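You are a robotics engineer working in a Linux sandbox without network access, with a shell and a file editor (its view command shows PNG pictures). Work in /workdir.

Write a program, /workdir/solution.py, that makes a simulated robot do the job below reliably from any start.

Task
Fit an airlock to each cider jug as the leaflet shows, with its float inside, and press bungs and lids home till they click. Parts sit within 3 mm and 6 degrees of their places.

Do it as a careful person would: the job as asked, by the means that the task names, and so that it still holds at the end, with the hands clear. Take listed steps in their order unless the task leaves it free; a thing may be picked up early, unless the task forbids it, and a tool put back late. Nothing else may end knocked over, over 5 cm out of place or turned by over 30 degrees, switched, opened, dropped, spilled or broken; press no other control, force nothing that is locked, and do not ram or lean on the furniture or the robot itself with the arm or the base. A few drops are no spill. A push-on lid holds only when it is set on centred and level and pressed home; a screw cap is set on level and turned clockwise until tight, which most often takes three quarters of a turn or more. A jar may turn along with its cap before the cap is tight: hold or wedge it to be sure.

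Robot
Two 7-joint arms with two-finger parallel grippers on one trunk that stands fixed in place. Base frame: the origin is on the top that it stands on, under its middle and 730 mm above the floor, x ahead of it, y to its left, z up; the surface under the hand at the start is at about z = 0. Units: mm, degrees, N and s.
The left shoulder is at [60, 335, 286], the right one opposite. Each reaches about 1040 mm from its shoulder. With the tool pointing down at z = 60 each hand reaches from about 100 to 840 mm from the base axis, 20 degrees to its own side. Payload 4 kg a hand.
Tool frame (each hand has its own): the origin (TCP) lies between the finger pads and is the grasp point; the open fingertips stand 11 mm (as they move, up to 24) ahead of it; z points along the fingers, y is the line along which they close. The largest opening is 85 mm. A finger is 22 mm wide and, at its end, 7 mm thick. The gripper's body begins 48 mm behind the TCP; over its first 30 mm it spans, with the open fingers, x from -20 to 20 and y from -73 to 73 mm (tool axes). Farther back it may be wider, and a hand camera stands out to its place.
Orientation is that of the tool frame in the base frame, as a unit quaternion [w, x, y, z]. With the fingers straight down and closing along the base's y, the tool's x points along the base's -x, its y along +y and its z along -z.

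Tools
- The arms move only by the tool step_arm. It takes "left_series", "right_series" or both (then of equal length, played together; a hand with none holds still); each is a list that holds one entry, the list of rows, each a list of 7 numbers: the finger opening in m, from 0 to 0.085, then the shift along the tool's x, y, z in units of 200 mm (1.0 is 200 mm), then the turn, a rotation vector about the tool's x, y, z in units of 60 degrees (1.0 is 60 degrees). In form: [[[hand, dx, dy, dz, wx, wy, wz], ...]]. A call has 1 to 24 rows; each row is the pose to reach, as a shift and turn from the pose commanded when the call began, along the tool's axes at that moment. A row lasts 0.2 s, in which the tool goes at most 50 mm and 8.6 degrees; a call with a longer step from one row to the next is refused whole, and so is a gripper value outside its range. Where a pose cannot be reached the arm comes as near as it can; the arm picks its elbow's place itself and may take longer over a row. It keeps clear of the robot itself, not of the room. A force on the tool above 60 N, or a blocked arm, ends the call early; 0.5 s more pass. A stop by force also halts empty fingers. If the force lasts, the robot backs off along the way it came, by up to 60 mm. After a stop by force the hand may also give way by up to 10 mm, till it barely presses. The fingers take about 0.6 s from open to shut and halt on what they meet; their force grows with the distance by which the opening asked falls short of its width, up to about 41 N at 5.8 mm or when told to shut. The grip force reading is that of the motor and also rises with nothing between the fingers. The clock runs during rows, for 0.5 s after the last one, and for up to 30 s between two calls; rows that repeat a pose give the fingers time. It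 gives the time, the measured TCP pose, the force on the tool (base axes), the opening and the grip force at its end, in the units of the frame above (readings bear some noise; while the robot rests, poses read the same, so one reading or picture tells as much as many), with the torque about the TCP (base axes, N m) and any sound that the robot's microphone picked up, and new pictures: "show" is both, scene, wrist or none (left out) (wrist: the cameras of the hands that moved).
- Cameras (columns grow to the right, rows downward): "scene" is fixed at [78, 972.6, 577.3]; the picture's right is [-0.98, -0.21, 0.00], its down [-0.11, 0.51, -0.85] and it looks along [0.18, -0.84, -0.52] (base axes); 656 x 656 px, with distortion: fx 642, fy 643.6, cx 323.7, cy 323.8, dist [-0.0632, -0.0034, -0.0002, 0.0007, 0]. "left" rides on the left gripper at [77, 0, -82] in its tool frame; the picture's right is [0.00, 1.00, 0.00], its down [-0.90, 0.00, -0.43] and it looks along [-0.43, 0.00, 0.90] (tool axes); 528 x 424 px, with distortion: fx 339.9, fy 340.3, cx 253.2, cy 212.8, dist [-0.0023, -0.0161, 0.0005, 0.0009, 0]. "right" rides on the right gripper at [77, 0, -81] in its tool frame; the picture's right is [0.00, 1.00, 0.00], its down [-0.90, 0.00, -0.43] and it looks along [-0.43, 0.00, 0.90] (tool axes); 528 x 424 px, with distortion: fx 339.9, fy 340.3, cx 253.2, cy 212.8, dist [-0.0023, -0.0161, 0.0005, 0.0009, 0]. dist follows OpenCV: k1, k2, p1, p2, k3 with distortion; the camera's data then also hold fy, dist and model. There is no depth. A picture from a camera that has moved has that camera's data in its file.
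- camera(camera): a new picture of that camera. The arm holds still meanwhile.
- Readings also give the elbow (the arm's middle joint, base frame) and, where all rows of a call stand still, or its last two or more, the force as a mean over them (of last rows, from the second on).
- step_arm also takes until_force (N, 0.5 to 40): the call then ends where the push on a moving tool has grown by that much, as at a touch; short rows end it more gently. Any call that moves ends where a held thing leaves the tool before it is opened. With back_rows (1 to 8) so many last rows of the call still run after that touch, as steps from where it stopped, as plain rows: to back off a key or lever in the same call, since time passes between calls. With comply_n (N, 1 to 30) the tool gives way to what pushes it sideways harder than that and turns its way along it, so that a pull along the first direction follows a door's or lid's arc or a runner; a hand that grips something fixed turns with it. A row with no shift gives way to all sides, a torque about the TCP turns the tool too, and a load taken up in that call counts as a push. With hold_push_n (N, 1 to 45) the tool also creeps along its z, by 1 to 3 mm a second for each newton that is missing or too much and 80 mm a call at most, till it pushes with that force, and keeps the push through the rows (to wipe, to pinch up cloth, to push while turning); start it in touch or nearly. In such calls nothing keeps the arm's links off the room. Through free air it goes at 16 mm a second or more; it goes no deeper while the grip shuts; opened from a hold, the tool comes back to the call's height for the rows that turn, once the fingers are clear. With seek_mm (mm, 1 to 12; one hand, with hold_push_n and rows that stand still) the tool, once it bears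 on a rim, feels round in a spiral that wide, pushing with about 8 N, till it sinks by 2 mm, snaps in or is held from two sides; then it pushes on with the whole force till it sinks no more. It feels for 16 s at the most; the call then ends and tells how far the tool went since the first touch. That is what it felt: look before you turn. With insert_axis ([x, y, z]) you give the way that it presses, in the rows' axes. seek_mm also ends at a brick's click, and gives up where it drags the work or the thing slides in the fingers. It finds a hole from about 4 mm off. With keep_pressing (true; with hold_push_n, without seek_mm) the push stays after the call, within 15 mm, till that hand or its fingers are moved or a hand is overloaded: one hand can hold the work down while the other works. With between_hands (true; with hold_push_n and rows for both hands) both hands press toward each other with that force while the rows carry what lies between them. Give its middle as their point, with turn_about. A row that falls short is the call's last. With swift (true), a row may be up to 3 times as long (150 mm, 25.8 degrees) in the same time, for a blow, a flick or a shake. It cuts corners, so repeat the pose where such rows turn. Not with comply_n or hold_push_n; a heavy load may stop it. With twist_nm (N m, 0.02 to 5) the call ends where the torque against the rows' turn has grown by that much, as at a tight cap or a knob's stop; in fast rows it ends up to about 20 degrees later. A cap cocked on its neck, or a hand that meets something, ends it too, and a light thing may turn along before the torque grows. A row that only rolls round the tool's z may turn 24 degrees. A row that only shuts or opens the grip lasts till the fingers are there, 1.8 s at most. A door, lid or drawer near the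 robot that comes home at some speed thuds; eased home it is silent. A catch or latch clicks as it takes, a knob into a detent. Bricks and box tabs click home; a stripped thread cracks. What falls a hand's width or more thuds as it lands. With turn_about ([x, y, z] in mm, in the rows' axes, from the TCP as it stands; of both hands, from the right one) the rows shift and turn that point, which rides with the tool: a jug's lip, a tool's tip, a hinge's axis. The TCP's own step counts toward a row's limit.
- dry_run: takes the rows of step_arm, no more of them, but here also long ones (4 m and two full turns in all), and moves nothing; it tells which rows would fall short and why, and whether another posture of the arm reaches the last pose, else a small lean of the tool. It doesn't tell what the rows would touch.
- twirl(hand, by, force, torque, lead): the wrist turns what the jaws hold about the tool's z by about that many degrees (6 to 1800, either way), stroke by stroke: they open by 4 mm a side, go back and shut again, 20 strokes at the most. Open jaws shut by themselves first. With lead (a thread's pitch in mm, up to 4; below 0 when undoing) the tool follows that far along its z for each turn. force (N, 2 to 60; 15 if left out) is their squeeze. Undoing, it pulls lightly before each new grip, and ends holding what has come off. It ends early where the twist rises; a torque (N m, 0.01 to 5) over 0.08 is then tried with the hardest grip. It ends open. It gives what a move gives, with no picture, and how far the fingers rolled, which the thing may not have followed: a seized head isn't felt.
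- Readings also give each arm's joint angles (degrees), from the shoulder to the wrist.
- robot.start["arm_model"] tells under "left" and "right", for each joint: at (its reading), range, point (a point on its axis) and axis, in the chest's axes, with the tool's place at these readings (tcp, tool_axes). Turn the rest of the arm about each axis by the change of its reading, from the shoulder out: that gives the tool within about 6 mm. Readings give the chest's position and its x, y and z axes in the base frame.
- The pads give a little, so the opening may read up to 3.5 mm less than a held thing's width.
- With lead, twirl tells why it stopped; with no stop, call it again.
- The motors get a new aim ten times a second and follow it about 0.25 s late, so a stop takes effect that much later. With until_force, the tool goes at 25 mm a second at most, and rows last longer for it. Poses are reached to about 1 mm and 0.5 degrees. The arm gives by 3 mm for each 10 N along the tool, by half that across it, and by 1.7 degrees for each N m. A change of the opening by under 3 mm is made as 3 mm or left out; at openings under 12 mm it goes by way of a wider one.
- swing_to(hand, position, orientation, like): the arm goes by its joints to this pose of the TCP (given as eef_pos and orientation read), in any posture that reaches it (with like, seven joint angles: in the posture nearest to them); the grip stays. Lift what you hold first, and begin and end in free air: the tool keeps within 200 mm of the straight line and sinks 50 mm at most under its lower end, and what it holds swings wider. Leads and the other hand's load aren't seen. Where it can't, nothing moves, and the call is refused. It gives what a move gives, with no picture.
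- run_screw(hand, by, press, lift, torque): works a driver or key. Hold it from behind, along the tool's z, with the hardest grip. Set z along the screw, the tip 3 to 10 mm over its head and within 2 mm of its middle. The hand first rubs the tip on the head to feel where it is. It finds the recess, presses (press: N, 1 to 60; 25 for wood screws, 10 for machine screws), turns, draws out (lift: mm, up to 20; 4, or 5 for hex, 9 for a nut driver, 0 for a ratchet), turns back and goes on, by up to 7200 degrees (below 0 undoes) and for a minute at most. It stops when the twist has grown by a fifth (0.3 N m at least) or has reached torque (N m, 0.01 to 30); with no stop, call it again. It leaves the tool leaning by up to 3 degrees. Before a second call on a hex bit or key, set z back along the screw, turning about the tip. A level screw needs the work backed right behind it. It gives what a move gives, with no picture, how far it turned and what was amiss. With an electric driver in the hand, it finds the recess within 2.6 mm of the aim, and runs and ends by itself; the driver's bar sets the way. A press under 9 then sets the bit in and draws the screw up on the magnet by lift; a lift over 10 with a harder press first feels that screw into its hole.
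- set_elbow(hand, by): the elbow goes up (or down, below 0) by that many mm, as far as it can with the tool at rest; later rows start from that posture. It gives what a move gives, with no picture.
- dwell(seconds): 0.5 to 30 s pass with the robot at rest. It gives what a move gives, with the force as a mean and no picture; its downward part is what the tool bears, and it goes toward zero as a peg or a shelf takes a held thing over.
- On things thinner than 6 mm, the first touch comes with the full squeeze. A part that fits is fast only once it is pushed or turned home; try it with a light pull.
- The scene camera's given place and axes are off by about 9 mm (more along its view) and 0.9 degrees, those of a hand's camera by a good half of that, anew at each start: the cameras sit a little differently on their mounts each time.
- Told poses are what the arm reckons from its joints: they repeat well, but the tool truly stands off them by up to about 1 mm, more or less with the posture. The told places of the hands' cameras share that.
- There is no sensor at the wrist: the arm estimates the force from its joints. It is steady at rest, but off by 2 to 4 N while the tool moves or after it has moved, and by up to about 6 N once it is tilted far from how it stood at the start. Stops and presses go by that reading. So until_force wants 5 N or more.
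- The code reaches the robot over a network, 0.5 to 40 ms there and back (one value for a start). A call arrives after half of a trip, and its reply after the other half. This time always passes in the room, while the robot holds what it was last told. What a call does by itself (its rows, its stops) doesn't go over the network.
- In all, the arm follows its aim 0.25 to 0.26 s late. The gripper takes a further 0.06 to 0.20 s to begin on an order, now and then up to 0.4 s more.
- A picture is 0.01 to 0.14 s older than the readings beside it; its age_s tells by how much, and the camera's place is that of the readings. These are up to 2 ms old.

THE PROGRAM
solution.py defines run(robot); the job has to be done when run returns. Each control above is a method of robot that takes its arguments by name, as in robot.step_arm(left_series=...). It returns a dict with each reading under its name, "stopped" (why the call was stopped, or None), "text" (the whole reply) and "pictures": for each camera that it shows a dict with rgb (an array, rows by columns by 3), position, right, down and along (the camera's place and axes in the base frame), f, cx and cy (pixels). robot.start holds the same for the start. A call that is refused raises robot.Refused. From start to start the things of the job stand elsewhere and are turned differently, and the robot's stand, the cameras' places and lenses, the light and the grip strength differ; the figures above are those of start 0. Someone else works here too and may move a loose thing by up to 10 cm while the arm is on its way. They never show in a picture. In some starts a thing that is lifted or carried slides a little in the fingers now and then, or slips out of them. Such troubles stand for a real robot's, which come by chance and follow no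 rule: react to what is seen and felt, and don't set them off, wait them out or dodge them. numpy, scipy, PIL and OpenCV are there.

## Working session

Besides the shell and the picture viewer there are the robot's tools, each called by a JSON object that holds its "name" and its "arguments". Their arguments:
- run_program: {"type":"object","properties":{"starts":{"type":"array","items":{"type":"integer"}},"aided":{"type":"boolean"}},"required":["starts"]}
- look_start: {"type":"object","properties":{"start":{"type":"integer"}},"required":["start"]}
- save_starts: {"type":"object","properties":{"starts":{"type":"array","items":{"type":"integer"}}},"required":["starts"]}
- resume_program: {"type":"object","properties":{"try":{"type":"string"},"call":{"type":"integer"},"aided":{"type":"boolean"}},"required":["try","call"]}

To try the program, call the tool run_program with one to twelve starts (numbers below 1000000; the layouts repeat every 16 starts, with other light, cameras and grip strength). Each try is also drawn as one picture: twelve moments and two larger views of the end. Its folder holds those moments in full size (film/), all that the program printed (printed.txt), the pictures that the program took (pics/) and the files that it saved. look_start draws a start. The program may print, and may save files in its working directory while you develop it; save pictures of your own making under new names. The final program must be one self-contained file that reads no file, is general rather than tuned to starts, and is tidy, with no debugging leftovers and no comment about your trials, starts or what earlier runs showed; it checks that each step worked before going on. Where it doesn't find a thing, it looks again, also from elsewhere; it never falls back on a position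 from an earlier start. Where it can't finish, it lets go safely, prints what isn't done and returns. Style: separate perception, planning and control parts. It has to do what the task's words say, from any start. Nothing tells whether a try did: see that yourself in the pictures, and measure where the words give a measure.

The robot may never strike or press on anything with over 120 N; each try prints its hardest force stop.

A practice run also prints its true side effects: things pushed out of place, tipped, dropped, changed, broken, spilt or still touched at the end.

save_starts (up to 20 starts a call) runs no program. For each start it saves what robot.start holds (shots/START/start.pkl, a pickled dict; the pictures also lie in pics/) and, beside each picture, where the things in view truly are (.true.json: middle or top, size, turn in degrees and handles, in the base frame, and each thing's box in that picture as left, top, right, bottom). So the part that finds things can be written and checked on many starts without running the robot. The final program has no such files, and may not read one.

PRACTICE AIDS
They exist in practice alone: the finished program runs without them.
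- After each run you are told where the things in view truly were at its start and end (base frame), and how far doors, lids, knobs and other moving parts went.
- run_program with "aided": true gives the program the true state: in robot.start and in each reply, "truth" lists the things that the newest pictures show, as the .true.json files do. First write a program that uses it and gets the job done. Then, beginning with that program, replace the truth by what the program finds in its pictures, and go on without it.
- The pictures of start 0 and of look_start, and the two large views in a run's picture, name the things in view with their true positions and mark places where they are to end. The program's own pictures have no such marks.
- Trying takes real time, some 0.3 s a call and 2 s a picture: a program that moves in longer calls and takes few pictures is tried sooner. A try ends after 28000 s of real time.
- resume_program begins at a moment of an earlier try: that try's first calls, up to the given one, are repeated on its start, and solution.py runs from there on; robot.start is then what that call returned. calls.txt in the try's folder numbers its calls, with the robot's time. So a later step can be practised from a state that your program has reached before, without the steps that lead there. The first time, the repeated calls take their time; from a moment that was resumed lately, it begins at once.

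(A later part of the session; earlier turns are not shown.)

```bash
cd /workdir && cat dev/src/20_vision.py dev/src/35_world.py
```

```text
# ======================================================================================
# Perception: pictures, the camera's true mount, and fitting shapes to edges
# ======================================================================================

class View:
    """A picture of a hand camera, undistorted, with the tool's pose when it was taken."""

    def __init__(self, picture, tcp, opening, mount, held=()):
        self.K = np.array([[picture["f"], 0, picture["cx"]],
                           [0, picture.get("fy", picture["f"]), picture["cy"]], [0, 0, 1]])
        rgb = np.asarray(picture["rgb"])
        self.size = rgb.shape[1::-1]
        maps = cv2.initUndistortRectifyMap(self.K, vec(*picture.get("dist", [0] * 5)), None,
                                           self.K, self.size, cv2.CV_32FC1)
        self.rgb = cv2.remap(rgb, *maps, cv2.INTER_LANCZOS4, borderMode=cv2.BORDER_REPLICATE)
        smooth = cv2.GaussianBlur(self.rgb.astype(np.float32) / 255, (0, 0), 0.6)
        self.lab = cv2.cvtColor(smooth, cv2.COLOR_RGB2Lab)
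        axes = np.stack([picture["right"], picture["down"], picture["along"]], axis=1)
        self.tool = Pose(tcp, Rotation.from_matrix(axes).as_matrix() @ CAMERA_MOUNT.R.T)
        self.opening, self.mount = opening, mount
        self.hand = [solid.grown(1.5).placed(self.tool) for solid in (*finger_solids(opening), *held)]

    def from_the_hand(self):
        """This view in the tool's own frame, where what the hand holds stands still."""
        view = copy(self)
        view.tool = Pose(ZERO)
        view.hand = [solid.grown(1.5) for solid in finger_solids(self.opening)]
        return view

    @property
    def camera(self):
        return self.tool @ self.mount

    def project(self, points):
        local = self.camera.inner(points)
        return (local @ self.K.T)[..., :2] / np.maximum(local[..., 2:], 1)

    def bearings(self, pixels):
        """The rays through these pixels, in the camera's frame."""
        return unit(np.insert(pixels, 2, 1, axis=-1) @ np.linalg.inv(self.K).T)

    def shows(self, points, screens=()):
        """Which points are in the picture and hidden neither by the hand nor by screens."""
        pixels, eye = self.project(points), self.camera.p
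        seen = np.all((pixels > 4) & (pixels < vec(*self.size) - 5), axis=-1)
        rays, distance = unit(points - eye), length(points - eye)
        for solid in (*self.hand, *screens):
            seen &= solid.entry(eye, rays) > distance
        return seen

    def sample(self, pixels):
        pixels = pixels.astype(np.float32)
        return cv2.remap(self.lab, pixels[..., 0], pixels[..., 1], cv2.INTER_CUBIC,
                         borderMode=cv2.BORDER_REPLICATE)


EDGE_CONTRAST = 3.0
LINE_CONTRAST = 1.5
LINE_WIDTH = 1.3


def trace(view, points, tangents, look, reach):
    """Look across the curve at each point for the nearest clear edge, within about reach px.

    Gives the curve's normals in the picture, the edges' offsets along them, and from
    0 to 1 how clear the edges are.
    """
    pixels = view.project(points)
    along = unit(view.project(points + 0.5 * tangents) - pixels)
    normals = along[:, ::-1] * vec(-1, 1)
    scale = view.K[0, 0] / np.median(length(points - view.camera.p))
    flank = int(np.clip(round(2 * (0.5 * LINE_WIDTH * scale + 1.2)), 3, 7))
    count = int(np.ceil(5 * reach)) + flank + 1
    offsets = 0.5 * np.arange(-count, count + 1)
    across = pixels[:, None] + normals[:, None] * offsets[:, None]
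    profile = sum(view.sample(across + s * along[:, None]) for s in (-1.5, 0, 1.5)) / 3

    def shifted(by):
        return profile[:, flank + by:profile.shape[1] - flank + by]

    step = length(shifted(2) - shifted(-2)) / (2 * EDGE_CONTRAST)
    rises = [look[:, None] * (shifted(0) - shifted(by))[..., 0] for by in (flank, -flank)]
    ridge = np.maximum(0.7 * np.minimum(*rises) + 0.15 * sum(rises), 0) / LINE_CONTRAST
    response = np.where(look[:, None] == 0, step, ridge)
    before, at, after = response[:, :-2], response[:, 1:-1], response[:, 2:]
    place = offsets[flank + 1:-flank - 1] + 0.25 * (after - before) / np.maximum(
        2 * at - before - after, 1e-6)
    clear = np.where((at >= before) & (at > after), at ** 2 / (at ** 2 + 1), 0)
    merit = clear * at ** 0.25 * np.exp(-0.5 * (np.clip(place, -99, 99) / reach) ** 2)
    best = np.arange(len(points)), merit.argmax(axis=1)
    return normals, np.where(clear[best] > 0, place[best], 0), clear[best]


def visible_curves(model, pose, view, screens=()):
    curves = model.seen_from(pose.inner(view.camera.p))
    curves = Curves(pose.outer(curves.points), curves.tangents @ pose.R.T, curves.look)
    return curves[view.shows(curves.points, screens)]


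def fit(model, pose, views, slack, axes=np.eye(3), pivot=(0, 0, 0), reach=3.0, screens=()):
    """Move a model from this pose till its curves lie on the edges in the views.

    slack tells how far off the pose may be: three shifts along these axes, and three
    turns about them, round the pivot (a point of the model).
    """
    freedom = np.kron(np.eye(2), axes) * np.asarray(slack, float)
    moved = np.zeros(6)
    for width in (*np.geomspace(reach, 0.8, 2 + int(np.ceil(2 * np.log2(reach / 0.8)))), 0.8):
        centre = pose.outer(vec(*pivot))
        normal_matrix, pull = np.eye(6), -moved
        for view in views:
            curves = visible_curves(model, pose, view, screens)
            if len(curves.look) < 5:
                continue
            normals, offsets, clear = trace(view, curves.points, curves.tangents, curves.look,
                                            width)
            pixels = view.project(curves.points)
            gain = np.stack([np.sum((view.project(curves.points + 0.1 * e) - pixels) * normals,
                                    axis=1) / 0.1 for e in (X, Y, Z)], axis=1)
            lever = np.radians(np.cross(curves.points - centre, gain))
            jacobian = np.hstack([gain, lever]) @ freedom
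            weights = clear / (1 + (offsets / width) ** 2) ** 2 / max(width, 1.2) ** 2
            normal_matrix += jacobian.T @ (jacobian * weights[:, None])
            pull = pull + jacobian.T @ (weights * offsets)
        step = np.linalg.solve(normal_matrix, pull)
        moved += step
        shift, turn = np.split(freedom @ step, 2)
        pose = pose.turned(rotation(turn), centre).shifted(shift)
    return pose


def support(model, pose, views, screens=()):
    """The share of the model's visible curves that the views show where they should be."""
    found = [np.zeros(15)]
    for view in views:
        curves = visible_curves(model, pose, view, screens)
        if len(curves.look) >= 5:
            _, offsets, clear = trace(view, curves.points, curves.tangents, curves.look, 1.0)
            found.append(clear * np.exp(-0.5 * (offsets / 0.8) ** 2))
    return float(np.concatenate(found).mean())


def matched_bearings(views):
    """Features that two views share: the views' numbers and the rays in their cameras."""
    sift = cv2.SIFT_create(contrastThreshold=0.015, enable_precise_upscale=True)
    features = []
    for view in views:
        keys, descriptors = sift.detectAndCompute(
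            cv2.cvtColor(view.rgb, cv2.COLOR_RGB2GRAY), None)
        bearings = view.bearings(np.array([k.pt for k in keys]))
        free = view.shows(view.camera.outer(400 * bearings))
        features.append((bearings[free], descriptors[free]))
    matches = []
    for i, (rays_i, descriptors_i) in enumerate(features):
        for j, (rays_j, descriptors_j) in enumerate(features[:i]):
            pairs = cv2.BFMatcher().knnMatch(descriptors_i, descriptors_j, k=2)
            matches += [(i, j, rays_i[m.queryIdx], rays_j[m.trainIdx])
                        for m, second in pairs if m.distance < 0.75 * second.distance]
    return [np.array(column) for column in zip(*matches)]


def pad_edges(opening):
    """The edges of the pads that stand against the background in the hand's own picture."""
    tip = fingertip(opening)
    return joined(*(edge for y in (opening / 2, -opening / 2) for edge in (
        line((-PAD_HALF_WIDTH, y, tip - 33), (-PAD_HALF_WIDTH, y, tip - 5), 1),
        line((-6, y, tip), (6, y, tip), 0.5))))


def calibrate(views):
    """The camera's true mount on the hand, from views taken with the same opening.

    Rays to the features that two views share must meet, which fixes how the camera is
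    turned; the pads, which every picture shows, fix where it sits.
    """
    first, second, rays_a, rays_b = matched_bearings(views)
    places = np.array([v.tool.p for v in views])
    turns = np.array([v.tool.R for v in views])
    focal = views[0].K[0, 0]

    def mount_at(x):
        return CAMERA_MOUNT @ Pose(x[:3], rotation(x[3:]))

    def misses(x):
        mount = mount_at(x)
        eyes = places + turns @ mount.p
        a = np.einsum("nij,nj->ni", turns[first], rays_a @ mount.R.T)
        b = np.einsum("nij,nj->ni", turns[second], rays_b @ mount.R.T)
        base = eyes[second] - eyes[first]
        normal_a, normal_b = np.cross(base, b), np.cross(base, a)
        return focal * np.sum(a * normal_a, 1) / np.hypot(length(normal_a), length(normal_b))

    def solve(x, scale, extra):
        return least_squares(lambda x: np.r_[misses(x), extra(x), scale * x / vec(*[5] * 3, *[0.5] * 3)],
                             x, loss="cauchy", f_scale=scale).x

    x = np.zeros(6)
    for scale in (5, 2, 0.7):
        x = solve(x, scale, lambda x: [])

    pads = views[0].from_the_hand()
    pads.lab = np.median([v.lab for v in views], axis=0)
    edges = pad_edges(np.mean([v.opening for v in views]))
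    for reach in (6, 3, 1):
        pads.mount = mount_at(x)
        normals, offsets, clear = trace(pads, edges.points, edges.tangents, edges.look, reach)
        found = pads.project(edges.points) + normals * offsets[:, None]

        def pad_misses(x):
            pads.mount = mount_at(x)
            miss = np.sum((pads.project(edges.points) - found) * normals, axis=1)
            return np.tile(miss * clear, 12)

        x = solve(x, max(0.5, reach / 2), pad_misses)
    return mount_at(x)


def textured_points(views):
    """The places of the features that two views share."""
    first, second, a, b = matched_bearings(views)
    eyes = np.array([v.camera.p for v in views])
    turns = np.array([v.camera.R for v in views])
    a, b = np.einsum("nij,nj->ni", turns[first], a), np.einsum("nij,nj->ni", turns[second], b)
    normal, base = np.cross(a, b), eyes[second] - eyes[first]
    depth = np.sum(np.cross(base, b) * normal, axis=1) / np.maximum(length(normal) ** 2, 1e-9)
    meet = (length(normal) > 0.15) & (np.abs(np.sum(base * unit(normal), axis=1)) < 2)
    return (eyes[first] + a * depth[:, None])[meet & (depth > 50)]


class Plan:
    """Views laid onto parallel planes and averaged: only what lies in a plane stays sharp."""

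    STEP = 1.5

    def __init__(self, views, x, y, frame=Pose(ZERO)):
        self.views, self.frame = views, frame @ Pose(vec(x[0], y[0], 0))
        self.size = int((x[1] - x[0]) / self.STEP), int((y[1] - y[0]) / self.STEP)
        self.masks = [self.usable(view) for view in views]
        self.layers = {}

    def usable(self, view):
        """Where a view sees the planes steeply enough, and not its own fingers."""
        columns, rows = np.meshgrid(*(np.arange(1.5, n, 4) for n in view.size))
        rays = view.bearings(np.stack([columns, rows], axis=-1)) @ view.camera.R.T
        good = view.shows(view.camera.p + 400 * rays) & (rays @ self.frame.z < -0.55)
        return cv2.resize(cv2.erode(good.astype(np.float32), np.ones((3, 3))), view.size)

    def average(self, z, measure):
        """The mean over the views of a measure of their colours, in the plane at height z."""
        total = np.zeros(self.size[::-1], np.complex64)
        weight = np.full(self.size[::-1], 0.5, np.float32)
        for view, mask in zip(self.views, self.masks):
            plane = view.camera.inverse() @ self.frame @ Pose(z * Z)
            warp = view.K @ np.column_stack([plane.R[:, :2] * self.STEP, plane.p])
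            flags = cv2.INTER_LINEAR | cv2.WARP_INVERSE_MAP
            seen = cv2.warpPerspective(mask, warp, self.size, flags=flags)
            seen *= (warp[2, 0] * np.arange(self.size[0]) + warp[2, 2]
                     + warp[2, 1] * np.arange(self.size[1])[:, None]) > 0
            left, top, width, height = cv2.boundingRect((seen > 0).astype(np.uint8))
            if min(width, height) > 8:
                area = np.s_[top:top + height, left:left + width]
                warp = warp @ np.array([[1, 0, left], [0, 1, top], [0, 0, 1]])
                lab = cv2.warpPerspective(view.lab, warp, (width, height), flags=flags)
                total[area] += measure(lab) * seen[area]
                weight += seen
        return total / weight

    @staticmethod
    def edge_directions(lab):
        """Edges as complex numbers: twice their direction, and up to 1 by their clearness."""
        gradient = (cv2.Sobel(lab, -1, 1, 0, scale=1 / 8)
                    + 1j * cv2.Sobel(lab, -1, 0, 1, scale=1 / 8))
        squares = gradient ** 2
        doubled = squares[..., 0] + squares[..., 1] + squares[..., 2]
        return doubled / (np.abs(doubled) + 2.0)

    def layer(self, z):
        if z not in self.layers:
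            self.layers[z] = self.average(z, self.edge_directions)
        return self.layers[z]

    def peaks(self, scores, count, apart, shrink=1):
        """The best separate places of a score map: (row, column, position)."""
        size = max(3, int(apart / self.STEP / shrink))
        rows, columns = np.nonzero((scores == maximum_filter(scores, size)) & (scores > 0))
        best = np.argsort(-scores[rows, columns])[:count]
        return [(r, c, (vec(c, r, 0) * shrink + (shrink - 1) / 2 * vec(1, 1, 0)) * self.STEP)
                for r, c in zip(rows[best], columns[best])]

    def search(self, curves, z, yaws, count, shrink=1):
        """The poses in the plane at height z at which flat curves match the edges best."""
        step = self.STEP * shrink
        layer = [cv2.resize(part, None, fx=1 / shrink, fy=1 / shrink, interpolation=cv2.INTER_AREA)
                 for part in (self.layer(z).real.copy(), self.layer(z).imag.copy())]
        half = int(length(curves.points[:, :2]).max() / step) + 2
        scores = []
        for yaw in yaws:
            points, tangents = (v @ rotation(yaw * Z).T for v in (curves.points, curves.tangents))
            kernel = np.zeros((2 * half + 1,) * 2, np.complex64)
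            cells = np.round(points[:, 1::-1].T / step).astype(int) + half
            np.add.at(kernel, tuple(cells), -(tangents[:, 0] + 1j * tangents[:, 1]) ** 2)
            scores.append(sum(cv2.filter2D(part, -1, weights / len(points),
                                           borderType=cv2.BORDER_CONSTANT)
                              for part, weights in zip(layer, (kernel.real, kernel.imag))))
        best = np.argmax(scores, axis=0)
        return [self.frame @ Pose(place, rotation(yaws[best[r, c]] * Z))
                for r, c, place in self.peaks(np.max(scores, axis=0), count, 20, shrink)]

    def blobs(self, has_colour, z, radius):
        """The places at height z where patches of a colour lie."""
        share = self.average(z, has_colour).real.copy()
        share = cv2.GaussianBlur(share, (0, 0), 0.5 * radius / self.STEP)
        return [self.frame.outer(place)
                for _, _, place in self.peaks(share - 0.3, 60, 1.5 * radius)]


# ======================================================================================
# Perception: close views, and what is known of the work
# ======================================================================================

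ORDER = (BUNG, BODY, FLOAT, LID)
SEAT_Z = {BUNG: 138.0, BODY: 133.0, FLOAT: 173.0, LID: 214.0}
LEAST_CLOSE_SUPPORT = {BUNG: 0.35, BODY: 0.2, FLOAT: 0.25, LID: 0.35}


def refit(part, views, slack, screens, limit=5.0):
    """The part as close views show it; None if it isn't within the limit of where it should be."""
    seen = best_fit(part.model, [part.pose], views, slack, 6, pivot=part.model.middle,
                    screens=screens)
    there = (seen.score > LEAST_CLOSE_SUPPORT[part.model] and length(seen.middle - part.middle) < limit
             and colour_share(seen, views, screens) > 0.5)
    return seen if there else None


def find_in_hand(held, views):
    """The held part in the tool's frame; between flat pads it can only slide and swing."""
    views = [view.from_the_hand() for view in views]
    pads = (fingertip(views[0].opening) - 8) * Z
    how = dict(slack=(3, 0.2, 3, 0.3, 4, 0.3), pivot=held.pose.inner(pads))
    poses = [held.pose.turned(rotation(swing * Y), pads).shifted(vec(x, 0, z))
             for x, z, swing in product((0, -4, 4), (0, -4, 4, 8), (0, -12, 12))]
    rough = sorted((best_fit(held.model, [pose], views[-1:], reach=6, **how) for pose in poses),
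                   key=lambda thing: -thing.score)
    seen = best_fit(held.model, [held.pose, *(thing.pose for thing in rough[:3])], views, reach=4, **how)
    there = seen.score > LEAST_CLOSE_SUPPORT[held.model] and colour_share(seen, views) > 0.5
    return seen if there else None


def is_gone(prop, views, screens):
    """Whether the views show enough of a prop's place to tell that it isn't there."""
    shown = sum(len(visible_curves(prop.model, prop.pose, view, screens).look) for view in views)
    if shown < 0.5 * len(prop.model.curves.look):
        return False
    seen = best_fit(prop.model, [prop.pose], views, (2, 2, 1.5, 0, 0, 0.5), 4, screens=screens)
    return seen.score < 0.25 or length((seen.pose.p - prop.pose.p)[:2]) > 5


class World:
    """The props, the loose parts, and which parts each jug has got."""

    def __init__(self):
        self.props = {}
        self.loose = []
        self.fitted = []    # (shape, jug)

    def seated(self, shape, jug):
        return Thing(shape, self.props["carrier"].pose @ Pose(vec(jug, 0, SEAT_Z[shape])))

    def fitted_parts(self):
        return [self.seated(shape, jug) for shape, jug in self.fitted]

    def loose_parts(self, shape):
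        return [part for part in self.loose if part.model is shape]

    def open_jugs(self, shape):
        return [jug for jug in JUGS if (shape, jug) not in self.fitted]

    def solids(self, but=None):
        things = (*self.props.values(), *self.fitted_parts(), *self.loose)
        return solids_of(thing for thing in things if thing is not but)

    def update(self, views, x=TABLE_X, y=TABLE_Y):
        """Take in what the views show of this part of the table."""
        plan = Plan(views, x, y)
        self.update_props(plan)
        for shape in ORDER:
            known = self.loose_parts(shape)
            self.loose = [part for part in self.loose if part not in known]
            wanted, solids = len(self.open_jugs(shape)), self.solids()
            if wanted:
                unseen = [part for part in known
                          if len(nearest_views(part.middle, views, solids, 2)) < 2]
                found = find_parts(shape, plan, solids + solids_of(unseen),
                                   [part for part in known if part not in unseen])
                self.loose += sorted(unseen + found, key=lambda part: -part.score)[:wanted]

    def update_props(self, plan):
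        gone = [name for name, prop in self.props.items() if name in ("carrier", "rack", "board")
                and is_gone(prop, plan.views, self.solids(but=prop))]
        if gone or not self.is_known:
            for name, prop in find_props(plan).items():
                old = self.props.get(name)
                if old and name == "carrier" and old.pose.R[:, 0] @ prop.pose.R[:, 0] < 0:
                    prop.pose = prop.pose.turned(rotation(180 * Z), prop.pose.p)
                if old is None or name in gone:
                    self.props[name] = prop

    @property
    def is_known(self):
        return "carrier" in self.props and "leaflet" in self.props

    def find_seat(self, shape, jug, views):
        """Where close views put the foot of this shape in a jug; None if the jug isn't there."""
        carrier = best_fit(CARRIER, [self.props["carrier"].pose], views, LEVEL, 6,
                           screens=solids_of(self.fitted_parts()))
        if carrier.score < 0.3:
            return None
        if shape is BUNG:
            return carrier.pose.outer(vec(jug, 0, SEAT_Z[BUNG]))
        base = BUNG if shape is BODY else BODY
        others = solids_of(self.seated(*fit) for fit in self.fitted if fit[1] != jug)
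        seen = refit(Thing(base, carrier.pose @ Pose(vec(jug, 0, SEAT_Z[base]))), views,
                     (1.5, 1.5, 1, 1, 1, 0), others)
        return seen and seen.pose.outer(base.height * Z) + (
            SEAT_Z[shape] - SEAT_Z[base] - base.height) * Z

    def find_seated(self, shape, jug, views):
        """The part that the views show in this seat, or None."""
        others = solids_of(self.seated(*fit) for fit in self.fitted if fit[1] != jug)
        seen = refit(self.seated(shape, jug), views, (2, 2, 1.5, 1.5, 1.5, 0),
                     others + self.props["carrier"].solids, limit=4.0)
        return seen if seen and angle_between(seen.pose.z, Z) < 6 else None
```

```bash
cd /workdir && cat dev/src/40_planning.py
```

```text
# ======================================================================================
# Planning: the arms' postures, the room that they need, and routes
# ======================================================================================

SIDES = {"left": 1, "right": -1}
OTHER = {"left": "right", "right": "left"}
UPPER_ARM, FOREARM, WRIST = 420.8, 314.4, 309.5
FINGERS_DOWN = np.diag([-1.0, 1, -1])
JOINTS_LEAST = vec(-150, -50, -170, 14, -165, 14, -168)
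JOINTS_MOST = vec(150, 110, 170, 143, 165, 114, 168)
EASE_LEAST = vec(40, 15, 10, 25, 40, 16, 20)
EASE_MOST = vec(40, 15, 10, 12, 40, 12, 20)
SWING_MARGIN = 22.0
SWING_HEIGHT = 120.0    # over any loose part, wherever it may have been put


def shoulder(side):
    return vec(60, 330 * SIDES[side], 285.8)


FIXTURES = (box((-500, 1500), (-1500, 1500), (-100, 0)),
            box((790, 1500), (-1500, 1500), (0, 450)),
            box((-90, 60), (-45, 45), (0, 170)),
            box((-400, 10), (-35, 35), (0, 900)),
            *(cylinder(50, (0, 330), *shoulder(side)[:2]) for side in SIDES))


@dataclass(frozen=True, eq=False)
class Posture:
    side: str
    joints: np.ndarray
    elbow: np.ndarray
    tool: Pose

    @classmethod
    def of(cls, side, joints):
        s = SIDES[side]
        upper = Rotation.from_euler("ZYZ", joints[:3] * vec(-s, 1, s), degrees=True).as_matrix()
        fore = upper @ rotation(joints[3] * Y)
        hand = fore @ Rotation.from_euler("ZYZ", joints[4:] * vec(s, 1, s) + vec(0, 0, 180),
                                          degrees=True).as_matrix()
        elbow = shoulder(side) + UPPER_ARM * upper[:, 2]
        return cls(side, joints, elbow,
                   Pose(elbow + FOREARM * fore[:, 2] + WRIST * hand[:, 2], hand))

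    @classmethod
    def reaching(cls, side, tool):
        """The posture with the elbow up that puts the tool there, or None."""
        s, wrist = SIDES[side], tool.p - WRIST * tool.z - shoulder(side)
        cosine = (wrist @ wrist - UPPER_ARM ** 2 - FOREARM ** 2) / (2 * UPPER_ARM * FOREARM)
        if abs(cosine) >= 1:
            return None
        bend, swing = np.arccos(cosine), np.arctan2(wrist[1], wrist[0])
        lean = (np.arctan2(length(wrist[:2]), wrist[2])
                - np.arctan2(FOREARM * np.sin(bend), UPPER_ARM + FOREARM * cosine))
        hand = Rotation.from_euler("ZY", [swing, lean + bend]).as_matrix().T @ tool.R
        joints = np.degrees([-s * swing, lean, 0, bend, s * np.arctan2(hand[1, 2], hand[0, 2]),
                             np.arccos(np.clip(hand[2, 2], -1, 1)),
                             s * np.arctan2(-hand[2, 1], hand[2, 0])])
        if np.any(joints < JOINTS_LEAST) or np.any(joints > JOINTS_MOST):
            return None
        upper = np.sin(lean) * heading(np.degrees(swing)) + np.cos(lean) * Z
        return cls(side, joints, shoulder(side) + UPPER_ARM * upper, tool)

    @property
    def strain(self):
        """0 with all joints well within their ranges, and 0.5 for each that is at its end."""
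        spare = np.minimum((self.joints - JOINTS_LEAST) / EASE_LEAST,
                           (JOINTS_MOST - self.joints) / EASE_MOST)
        return 0.5 * float(np.sum(np.maximum(0, 1 - spare) ** 2))

    @property
    def bones(self):
        """The ends of the upper arm, the forearm and the wrist."""
        wrist = self.tool.p - WRIST * self.tool.z
        return ((self.elbow + 0.6 * (shoulder(self.side) - self.elbow), self.elbow),
                (self.elbow, wrist), (wrist, self.tool.p - 220 * self.tool.z))

    def solids(self, opening):
        limbs = [cylinder(52, (-40, length(b - a) + 40)).placed(Pose(a, axes_along(b - a)))
                 for a, b in self.bones]
        return limbs + [solid.placed(self.tool) for solid in hand_solids(opening)]

    def effort(self, other):
        """What it costs to go from here to another posture."""
        return 0.0012 * float(np.abs(self.joints - other.joints).max())

    def towards(self, other, share):
        return Posture.of(self.side, self.joints + share * (other.joints - self.joints))


def parked(side):
    s = SIDES[side]
    return Posture.reaching(side, Pose(vec(230, s * 640, 430),
                                       rotation((s * 60 - 180) * Z) @ FINGERS_DOWN))


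@cache
def hand_skin(opening):
    """Points all over the hand, and the margin that each one needs."""
    points = np.vstack([solid.skin(6 if solid.half.max() < 20 else 13)
                        for solid in hand_solids(opening)])
    return points, np.interp(points[:, 2] - fingertip(opening), (-110, -38, -12), (8, 3, 0.8))


def poses_along(path, spacing):
    poses = [path[0]]
    for a, b in zip(path, path[1:]):
        n = max(1, int(np.ceil(length(b.p - a.p) / spacing)))
        turn = rotvec_of(b.R @ a.R.T)
        poses += [Pose(a.p + (b.p - a.p) * k / n, rotation(turn * k / n) @ a.R)
                  for k in range(1, n + 1)]
    return poses


class Room:
    """One arm, with the solids that it carries, among the solids that it has to keep clear of."""

    NEAR = 30.0

    def __init__(self, now, things, load=()):
        self.now, self.side, self.things, self.load = now, now.side, list(things), list(load)
        solids = [*FIXTURES, *things]
        self.centres, self.turns, self.halves, self.rounded = (
            np.array(column) for column in zip(*((s.pose.p, s.pose.R, s.half, s.round) for s in solids)))
        self.tops = self.centres[:, 2] + np.sum(np.abs(self.turns[:, 2]) * self.halves, axis=1)
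        self.load_skin = np.vstack([np.zeros((0, 3)), *(solid.skin(6) for solid in load)])

    def among(self, more):
        return Room(self.now, self.things + more, self.load)

    def carrying(self, load):
        return Room(self.now, self.things, load)

    def distances(self, points, which=slice(None)):
        local = (points - self.centres[which, None]) @ self.turns[which]
        return solid_distance(local, self.halves[which, None], self.rounded[which, None])

    def gaps(self, posture, opening):
        """For each solid, how much room is left beyond the margins (up to NEAR)."""
        limbs = [a + np.outer(np.arange(n + 1) / n, b - a)
                 for (a, b), n in zip(posture.bones, (4, 6, 2))]
        cores = posture.tool.outer(np.outer((40, -20, -80, -150), Z))
        rough = self.distances(np.vstack([cores, *limbs]))
        gaps = np.minimum(rough[:, len(cores):].min(axis=1) - 62, self.NEAR)
        near = (rough[:, :len(cores)] - vec(62, 85, 110, 115)).min(axis=1) < self.NEAR
        skin, margins = hand_skin(round(opening))
        fine = self.distances(posture.tool.outer(np.vstack([skin, self.load_skin])), near)
        fine -= np.r_[margins, np.ones(len(self.load_skin))]
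        gaps[near] = np.minimum(gaps[near], fine.min(axis=1))
        return gaps

    def crowding(self, path, opening, at=None):
        """How tight it is on straight moves through these tool poses; inf if they can't be made.

        Being close to the floor doesn't count, nor to what is stacked at the place of work.
        """
        postures = [Posture.reaching(self.side, tool) for tool in poses_along(path, 22)]
        if not all(postures) or any(np.abs(a.joints - b.joints).max() > 25
                                    for a, b in zip(postures, postures[1:])):
            return np.inf
        least = np.inf
        for posture in postures:
            least = np.minimum(least, self.gaps(posture, opening))
            if least.min() < 0:
                return np.inf
        counts = self.tops > BOARD_Z + 3
        if at is not None:
            counts &= length(self.centres[:, :2] - at[:2]) > 10
        return 0.5 * (float(np.sum(np.maximum(0, 1 - least[counts] / 8) ** 2))
                      + max(posture.strain for posture in postures))

    def is_open(self, posture, opening):
        """Whether the arm is in free air."""
        points = np.vstack([hand_skin(round(opening))[0], self.load_skin])
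        return (posture.tool.outer(points)[:, 2].min() > SWING_HEIGHT
                and self.gaps(posture, opening).min() > SWING_MARGIN)

    def can_swing(self, a, b, opening):
        count = int(np.abs(a.joints - b.joints) @ vec(1, 1, 1, 1, 0.5, 0.5, 0.15) / 3) + 2
        order = sorted(np.linspace(0, 1, count + 1)[1:-1], key=lambda share: abs(share - 0.5))
        return all(self.is_open(a.towards(b, share), opening) for share in order)

    def open_above(self, posture, opening):
        """The postures in free air that lie straight above this one, or at it."""
        for rise in (0, 20, 40, 65, 95, 130, 180, 240, 310):
            above = Posture.reaching(self.side, posture.tool.shifted(rise * Z)) if rise else posture
            if above and self.is_open(above, opening):
                yield above
            elif rise and (above is None or self.gaps(above, opening).min() < 0):
                return

    def access(self, tool, opening):
        """0 if the arm can come down to this pose from free air, else inf."""
        posture = Posture.reaching(self.side, tool)
        return 0.0 if posture and any(self.open_above(posture, opening)) else np.inf

    def route(self, goal, opening):
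        """The postures to swing through: the arm rises to the first, and sinks from the last.

        The lowest route is taken; None if there is none.
        """
        ends = sorted(product(self.open_above(self.now, opening), self.open_above(goal, opening)),
                      key=lambda pair: pair[0].tool.p[2] + pair[1].tool.p[2])
        for a, b in ends:
            if self.can_swing(a, b, opening):
                return [a, b]
        for (a, b), swing in product(ends[::3], (0, 35, -35, 70, -70)):
            via = Posture.of(self.side, vec(swing, 5, 0, 85, 0, 80, (a.joints[6] + b.joints[6]) / 2))
            if self.can_swing(a, via, opening) and self.can_swing(via, b, opening):
                return [a, via, b]
        return None


@dataclass(frozen=True, eq=False)
class Choice:
    """A posture for a step, the fingers' opening on the way there, and what speaks against it."""
    cost: float
    posture: Posture
    opening: float

    @property
    def tool(self):
        return self.posture.tool


def choices(room, tools, opening, cost=lambda tool: 0.0):
    """Those of the tool poses that the arm reaches, with the costs that are quick to tell."""
    postures = filter(None, (Posture.reaching(room.side, tool) for tool in tools))
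    return [Choice(cost(p.tool) + 0.5 * p.strain + room.now.effort(p), p, opening)
            for p in postures]


def cheapest(options, *further_costs, indifference=0.08):
    """The best option, if any; the further costs are only worked out where they can matter."""
    best, least = None, np.inf
    for option in sorted(options, key=lambda option: option.cost):
        cost = option.cost
        if cost > least - indifference:
            break
        for further_cost in further_costs:
            cost += further_cost(option) if cost < least else 0
        if cost < least:
            best, least = replace(option, cost=cost), cost
    return best


def cost_of(option):
    return option.cost if option else np.inf


def spun(frame, step=15):
    """The frame at all its turns about its own z."""
    return [frame @ Pose(ZERO, rotation(turn * Z)) for turn in np.arange(0, 360, step)]


# ======================================================================================
# Planning: where to look from
# ======================================================================================

# For each arm: where the camera stands, the spot of the table that it looks at, and its roll.
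SURVEY = {
    "left": (((300, 640, 420), (330, 600), -20), ((470, 600, 500), (400, 580), -120),
             ((480, 470, 420), (360, 480), -210), ((400, 400, 540), (380, 420), -270),
             ((480, 300, 420), (370, 320), -190), ((340, 200, 480), (380, 240), -100),
             ((460, 80, 420), (340, 120), -250)),
    "right": (((300, 220, 440), (330, 200), -30), ((460, 100, 520), (380, 100), -120),
              ((470, -40, 420), (330, -60), -200), ((300, -120, 540), (320, -100), -260),
              ((460, -240, 420), (320, -240), -170), ((360, -400, 500), (300, -370), -90),
              ((420, -560, 420), (290, -480), -250))}
UNSEEN = box((130, 800), (-800, 900), (0, 270))


def station(eye, target, roll):
    """The tool's pose that puts the camera at the eye, looking at the target."""
    return Pose(eye, axes_along(target - eye, heading(roll + 90))) @ CAMERA_MOUNT.inverse()


def survey_postures(side):
    return [Posture.reaching(side, station(vec(*eye), vec(*spot, 0), roll))
            for eye, spot, roll in SURVEY[side]]


def in_sight(points, tool, solids):
    """Which points the camera would show with the tool at this pose."""
    camera = tool @ CAMERA_MOUNT
    local = camera.inner(points)
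    seen = np.all(np.abs(local[:, :2]) < local[:, 2:] * vec(0.68, 0.53), axis=1)
    rays, distance = unit(points - camera.p), length(points - camera.p)
    for solid in solids:
        seen &= solid.entry(camera.p, rays) > distance
    return seen


def plan_looks_around(room, target, distance, tilts, opening, count=4):
    """Postures that show the target from different sides, in the order to go through them."""
    options = []
    for tilt, yaw in product(tilts, range(0, 360, 30)):
        eye = target + distance * leaning(tilt, yaw)
        if all(solid.entry(eye, unit(target - eye)) > distance - 25 for solid in room.things):
            options += choices(room, [station(eye, target, roll) for roll in range(0, 360, 30)],
                               opening)
    chosen, sights, last = [], [], room.now

    def sight(option):
        return (option.tool @ CAMERA_MOUNT).z

    def cost(option):
        spread = min((angle_between(sight(option), other) for other in sights), default=90)
        return option.posture.strain + 2 * last.effort(option.posture) - min(spread, 60) / 60

    for _ in range(count):
        best = cheapest([replace(option, cost=cost(option)) for option in options],
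                        lambda option: 0 if room.is_open(option.posture, opening) else np.inf)
        if best is None:
            break
        last = best.posture
        chosen.append(last)
        sights.append(sight(best))
    return chosen


def plan_close_looks(room, hover, mouth, opening):
    """Two tool poses near the hover that show the mouth, past the fingers and their load."""
    rim = mouth + ring(17, 0, spacing=7).points
    across = unit(hover.R[:, 1] * vec(1, 1, 0))
    tools = [hover.shifted(a * across + b * np.cross(across, Z) + c * Z)
             for a, b, c in product((-65, -35, 0, 35, 65), (-110, -75, -45, 0, 45, 75, 110),
                                    (0, 35, 70))]

    def sight(tool):
        return (tool @ CAMERA_MOUNT).p - mouth

    def cost(tool):
        hand = [solid.grown(2).placed(tool) for solid in (*finger_solids(opening), *room.load)]
        return (3 * (1 - in_sight(rim, tool, hand).mean()) + length(sight(tool)) / 200
                + angle_between(sight(tool), Z) / 150 + length(tool.p - hover.p) / 500)

    options = choices(room, tools, opening, cost)
    first = cheapest(options, lambda option: room.crowding([option.tool, hover], opening),
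                     lambda option: room.access(option.tool, opening))
    if first is None:
        return []
    second = cheapest([option for option in options
                       if angle_between(sight(option.tool), sight(first.tool)) > 20],
                      lambda option: room.crowding([first.tool, option.tool, hover], opening))
    return [option.tool for option in (first, second) if option]


# ======================================================================================
# Planning: grasps, and how each part gets to its jug
# ======================================================================================

@dataclass(frozen=True)
class Handling:
    """How a kind of part is taken and set in."""
    from_top: tuple     # how far the pads may reach along it, from its top
    from_foot: tuple    # and from its foot
    mouth_z: float      # the height of the opening that it goes into
    finger_z: float     # the lowest that the fingers may go there
    loose: float        # how far above its seat it rests until it is pressed home; 0 if it isn't
    play: float         # the step in which it is tried to one side when it doesn't go in
    squeeze: float      # how far under its width the fingers are sent


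HANDLING = {BUNG: Handling((11.5, 18), (12,), NECK_Z, NECK_Z + 2.0, 1.0, 2.0, 6.5),
            BODY: Handling((28, 40, 52), (26, 56), 165.0, 172.0, 0.0, 2.0, 4.0),
            FLOAT: Handling((11, 16, 22), (13,), 223.0, 225.0, 0.0, 2.0, 4.0),
            LID: Handling((10.5,), (10.5,), 223.0, 205.0, 1.0, 0.7, 4.0)}
LEANS = (0, 10, -10, 20, -20, 30, -30, 45, -45, 60, -60, 75, -75, 90, -90)
BACK_OFF = 65.0
HOVER = 25.0
RELEASE_GAP = 10.0


@dataclass(frozen=True, eq=False)
class Grasp:
    cost: float
    tool: Pose      # in the part's frame
    width: float

    @property
    def is_lengthwise(self):
        return abs(self.tool.R[2, 1]) > 0.5

    @property
    def lean(self):
        """The angle to the part's top; below 0 where the camera would hang under the hand."""
        return float(np.degrees(np.arctan2(self.tool.R[2, 0], -self.tool.R[2, 2])))


@cache
def pinches_across(shape, from_top):
    """Grasps across a part, with the hand coming from one end and leaning by up to a right angle."""
    heights = np.arange(0.25, shape.height, 0.5)
    radii = np.interp(heights, *np.array(shape.profile).T[::-1])
    end = Pose(shape.height * Z) if from_top else Pose(ZERO, rotation(180 * Y))
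    reaches = HANDLING[shape].from_top if from_top else HANDLING[shape].from_foot
    found = []
    for (rank, reach), lean in product(enumerate(reaches), LEANS):
        radius = radii[np.abs(heights - end.p[2]) < reach].max()
        tip, turn = fingertip(2 * radius), rotation(lean * Y) @ FINGERS_DOWN
        for depth in (3, 7) if lean else (7,):
            pinch = depth * -turn[2, 2] + PAD_HALF_WIDTH * abs(turn[2, 0]) - reach
            tool = end @ Pose(pinch * Z - (tip - depth) * turn[:, 2], turn)
            axis = tool.inner(np.outer(heights[radii > radius - 0.3], Z))
            contact = 0.5 * np.sum((np.abs(axis[:, 0]) < PAD_HALF_WIDTH - 1.5)
                                   & (axis[:, 2] < tip - 1.5))
            if contact >= 4:
                found.append(Grasp(0.1 * bool(lean) + 0.01 * abs(lean) + 0.15 * rank
                                   + 0.07 * max(0, 8 - contact) + 0.03 * (7 - depth),
                                   tool, 2 * radius))
    return sorted(found, key=lambda grasp: grasp.cost)


@cache
def pinch_of_ends(shape):
    """The grasp along a part; if it is too long for the hand, along its wide end, past its stem."""
    width, beside = shape.height, -2.0
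    if width > WIDE_OPEN - 20:
        width, beside = 2 * shape.solids[0].half[2], shape.solids[1].half[0] + 2.5
    tcp = vec(beside + fingertip(width), 0, shape.height - width / 2)
    return Grasp(2.0, Pose(tcp, axes_along(-X, Y)), width)


def backed_off(tool):
    return tool.shifted(-BACK_OFF * tool.z)


def lifted(tool, part):
    """Where the tool goes after a grasp: an upright part may stand in a hole."""
    return tool.shifted(BACK_OFF * Z) if part.pose.z[2] > 0.98 else backed_off(tool)


def plan_pick(room, part, grasp, steepest=65):
    """The best of the turns about the part at which this grasp can be made."""
    frame = Pose(part.pose.p, axes_along(part.pose.z, Z if abs(part.pose.z[2]) < 0.99 else X))
    tools = [pose @ grasp.tool for pose in spun(frame, 15 if abs(frame.z[2]) > 0.5 else 7.5)]
    if grasp.is_lengthwise:
        tools += [tool @ Pose(ZERO, rotation(180 * Z)) for tool in tools]
    tools = [tool for tool in tools if angle_between(tool.z, -Z) <= steepest]
    options = choices(room, tools, grasp.width + 18,
                      lambda tool: 0.8 * (angle_between(tool.z, -Z) / steepest) ** 2)
    options += [replace(option, cost=option.cost + 0.2, opening=grasp.width + 8)
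                for option in options]
    around, loaded = room.among(part.solids), room.carrying(held_solids(part.model, grasp))
    return cheapest(
        options,
        lambda o: around.crowding([o.tool, backed_off(o.tool)], o.opening),
        lambda o: 0.3 * room.crowding([o.tool, lifted(o.tool, part)], grasp.width),
        lambda o: around.access(backed_off(o.tool), o.opening),
        lambda o: loaded.access(lifted(o.tool, part), grasp.width))


def held_solids(shape, grasp):
    return Thing(shape, grasp.tool.inverse()).solids


def release_height(shape, grasp):
    """How low the part's foot can be brought in its seat while it is held like this."""
    pads = np.array([(x, 0, fingertip(grasp.width) - back)
                     for x in (-PAD_HALF_WIDTH, PAD_HALF_WIDTH) for back in (0, 20)])
    handling = HANDLING[shape]
    return max(SEAT_Z[shape] + handling.loose,
               handling.finger_z - grasp.tool.outer(pads)[:, 2].min())


def hover_over(release, shape, grasp):
    """The tool's pose that holds the part a little above the mouth of its seat."""
    return release.shifted((HANDLING[shape].mouth_z + HOVER - release_height(shape, grasp)) * Z)


def plan_place(room, seat, grasp):
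    """The best of the turns about a seat at which the part can be let go there."""
    shape = seat.model
    foot_z = release_height(shape, grasp)
    if foot_z > HANDLING[shape].mouth_z - 3 or grasp.is_lengthwise or not -40 < grasp.lean < 100:
        return None
    frame = Pose(vec(*seat.pose.p[:2], foot_z), seat.pose.R)
    options = choices(room, [pose @ grasp.tool for pose in spun(frame)], grasp.width + RELEASE_GAP)
    loaded = room.carrying(held_solids(shape, grasp))
    return cheapest(
        options,
        lambda o: room.crowding([o.tool, o.tool.shifted(BACK_OFF * Z)], o.opening, at=frame.p),
        lambda o: loaded.access(hover_over(o.tool, shape, grasp), grasp.width))


@dataclass(frozen=True, eq=False)
class Errand:
    """A part to fetch: with which arm and grasp, and for which jug."""
    cost: float
    part: Thing
    side: str
    grasp: Grasp
    jug: int


def plan_errand(world, shape, room_for):
    """The next errand and its pick, chosen so that the other parts are left jugs that suit them.

    A part that can't be set in by the hand that picks it up is taken by its foot or by its
    ends, to be handed over or laid in the open. room_for(side, part) gives an arm's room,
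    without that part.
    """
    room = cache(room_for)

    @cache
    def pick(side, part, grasp):
        return plan_pick(room(side, part), part, grasp)

    @cache
    def place(side, jug, grasp):
        return plan_place(room(side, None), world.seated(shape, jug), grasp)

    def pick_cost(errand):
        return cost_of(pick(errand.side, errand.part, errand.grasp))

    def place_cost(errand):
        return cost_of(place(errand.side, errand.jug, errand.grasp))

    def best(part, jug):
        def errands(grasps, extra=0.0):
            return [Errand(grasp.cost + extra, part, side, grasp, jug)
                    for grasp, side in product(grasps, SIDES)]

        roundabout = errands([*pinches_across(shape, False), pinch_of_ends(shape)], 5 + (jug == 0))
        return (cheapest(errands(pinches_across(shape, True)), place_cost, pick_cost,
                         indifference=0.15)
                or cheapest(roundabout, pick_cost, indifference=0.15))

    parts, jugs = world.loose_parts(shape), world.open_jugs(shape)
    table = {pair: best(*pair) for pair in product(parts, jugs)}
    rounds = [[table[pair] for pair in zip(parts, order)] for order in permutations(jugs)]
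    easiest = min(rounds, key=lambda errands: sum(min(cost_of(e), 50) for e in errands))
    errand = min(easiest, key=cost_of)
    return errand and (errand, pick(errand.side, errand.part, errand.grasp))


def plan_taking(room, part, seat):
    """How to take a part from the other hand so that it can be set in: the grasp and the pick."""
    for grasp in pinches_across(part.model, True)[:12]:
        pick = plan_pick(room, part, grasp, steepest=120)
        if pick and plan_place(room, seat, grasp):
            return grasp, pick
    return None


def plan_offer(room, held, opening, taker_room, seat):
    """Where to hold a part out so that the other hand can take it by its top."""
    top = held.pose.outer((held.model.height + 10) * Z)
    if clearance(top, hand_solids(opening)) < 8:
        return None
    s = SIDES[room.side]
    frames = [Pose(vec(380, y, 400), axes_along(leaning(tilt, yaw)))
              for y, tilt, yaw in product((0, 120 * s), (90, 50), (-90 * s, -115 * s))]
    tools = [pose @ held.pose.inverse() for frame in frames for pose in spun(frame, 30)]

    def taking_cost(option):
        taking = plan_taking(taker_room.among(option.posture.solids(opening)),
                             Thing(held.model, option.tool @ held.pose), seat)
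        return max(0.0, taking[0].cost + taking[1].cost - 1.5) if taking else np.inf

    return cheapest(choices(room, tools, opening),
                    lambda o: 0 if room.is_open(o.posture, opening) else np.inf,
                    lambda o: room.crowding([o.tool, backed_off(o.tool)], opening), taking_cost)


def plan_press(room, seat):
    """The shut fingertips, straight down on the top of a part in its seat."""
    top = Pose(seat.pose.outer(seat.model.height * Z))
    tips = [Pose(ZERO, rotation(lean * Y) @ FINGERS_DOWN)
            @ Pose(-vec(-np.sign(lean) * PAD_HALF_WIDTH, 0, fingertip(0))) for lean in (0, 8, -8)]
    return cheapest(
        choices(room, [pose @ tip for pose, tip in product(spun(top), tips)], 0.0,
                lambda tool: angle_between(tool.z, -Z) / 8),
        lambda o: room.crowding([o.tool.shifted(2 * Z), o.tool.shifted(40 * Z)], 0.0, at=top.p),
        lambda o: 0 if Posture.reaching(room.side, o.tool.shifted(-15 * Z)) else 2,
        lambda o: room.access(o.tool.shifted(HOVER * Z), 0.0))


def plan_set_down(room, opening):
    """A free spot of the table, with the fingers straight down and the load just above it."""
    lowest = max(fingertip(opening), room.load_skin[:, 2].max(initial=0))
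    spots = np.array([(x, y, 0.0) for x, y in product(range(180, 481, 30), range(-560, 761, 30))
                      if x < 380 or abs(y) < 480])
    free = clearance(spots + 5 * Z, [*FIXTURES[1:], *room.things])
    options = [option for i in np.argsort(-free)[:120] for option in choices(
        room, spun(Pose(spots[i] + (lowest + 2) * Z, FINGERS_DOWN), 45),
        min(opening + RELEASE_GAP, WIDE_OPEN), lambda tool: max(0, 120 - free[i]) / 40)]
    return cheapest(options, lambda o: room.crowding([o.tool, backed_off(o.tool)], o.opening),
                    lambda o: room.access(backed_off(o.tool), opening))


def search_pattern(step):
    """Offsets to try in turn: none, then a ring one step out, then one two steps out."""
    return [ZERO] + [radius * step * heading(yaw) for radius, yaws in (
        (1, (0, 180, 90, 270)), (1.5, (45, 225, 135, 315)), (2.2, (0, 180, 90, 270))) for yaw in yaws]
```

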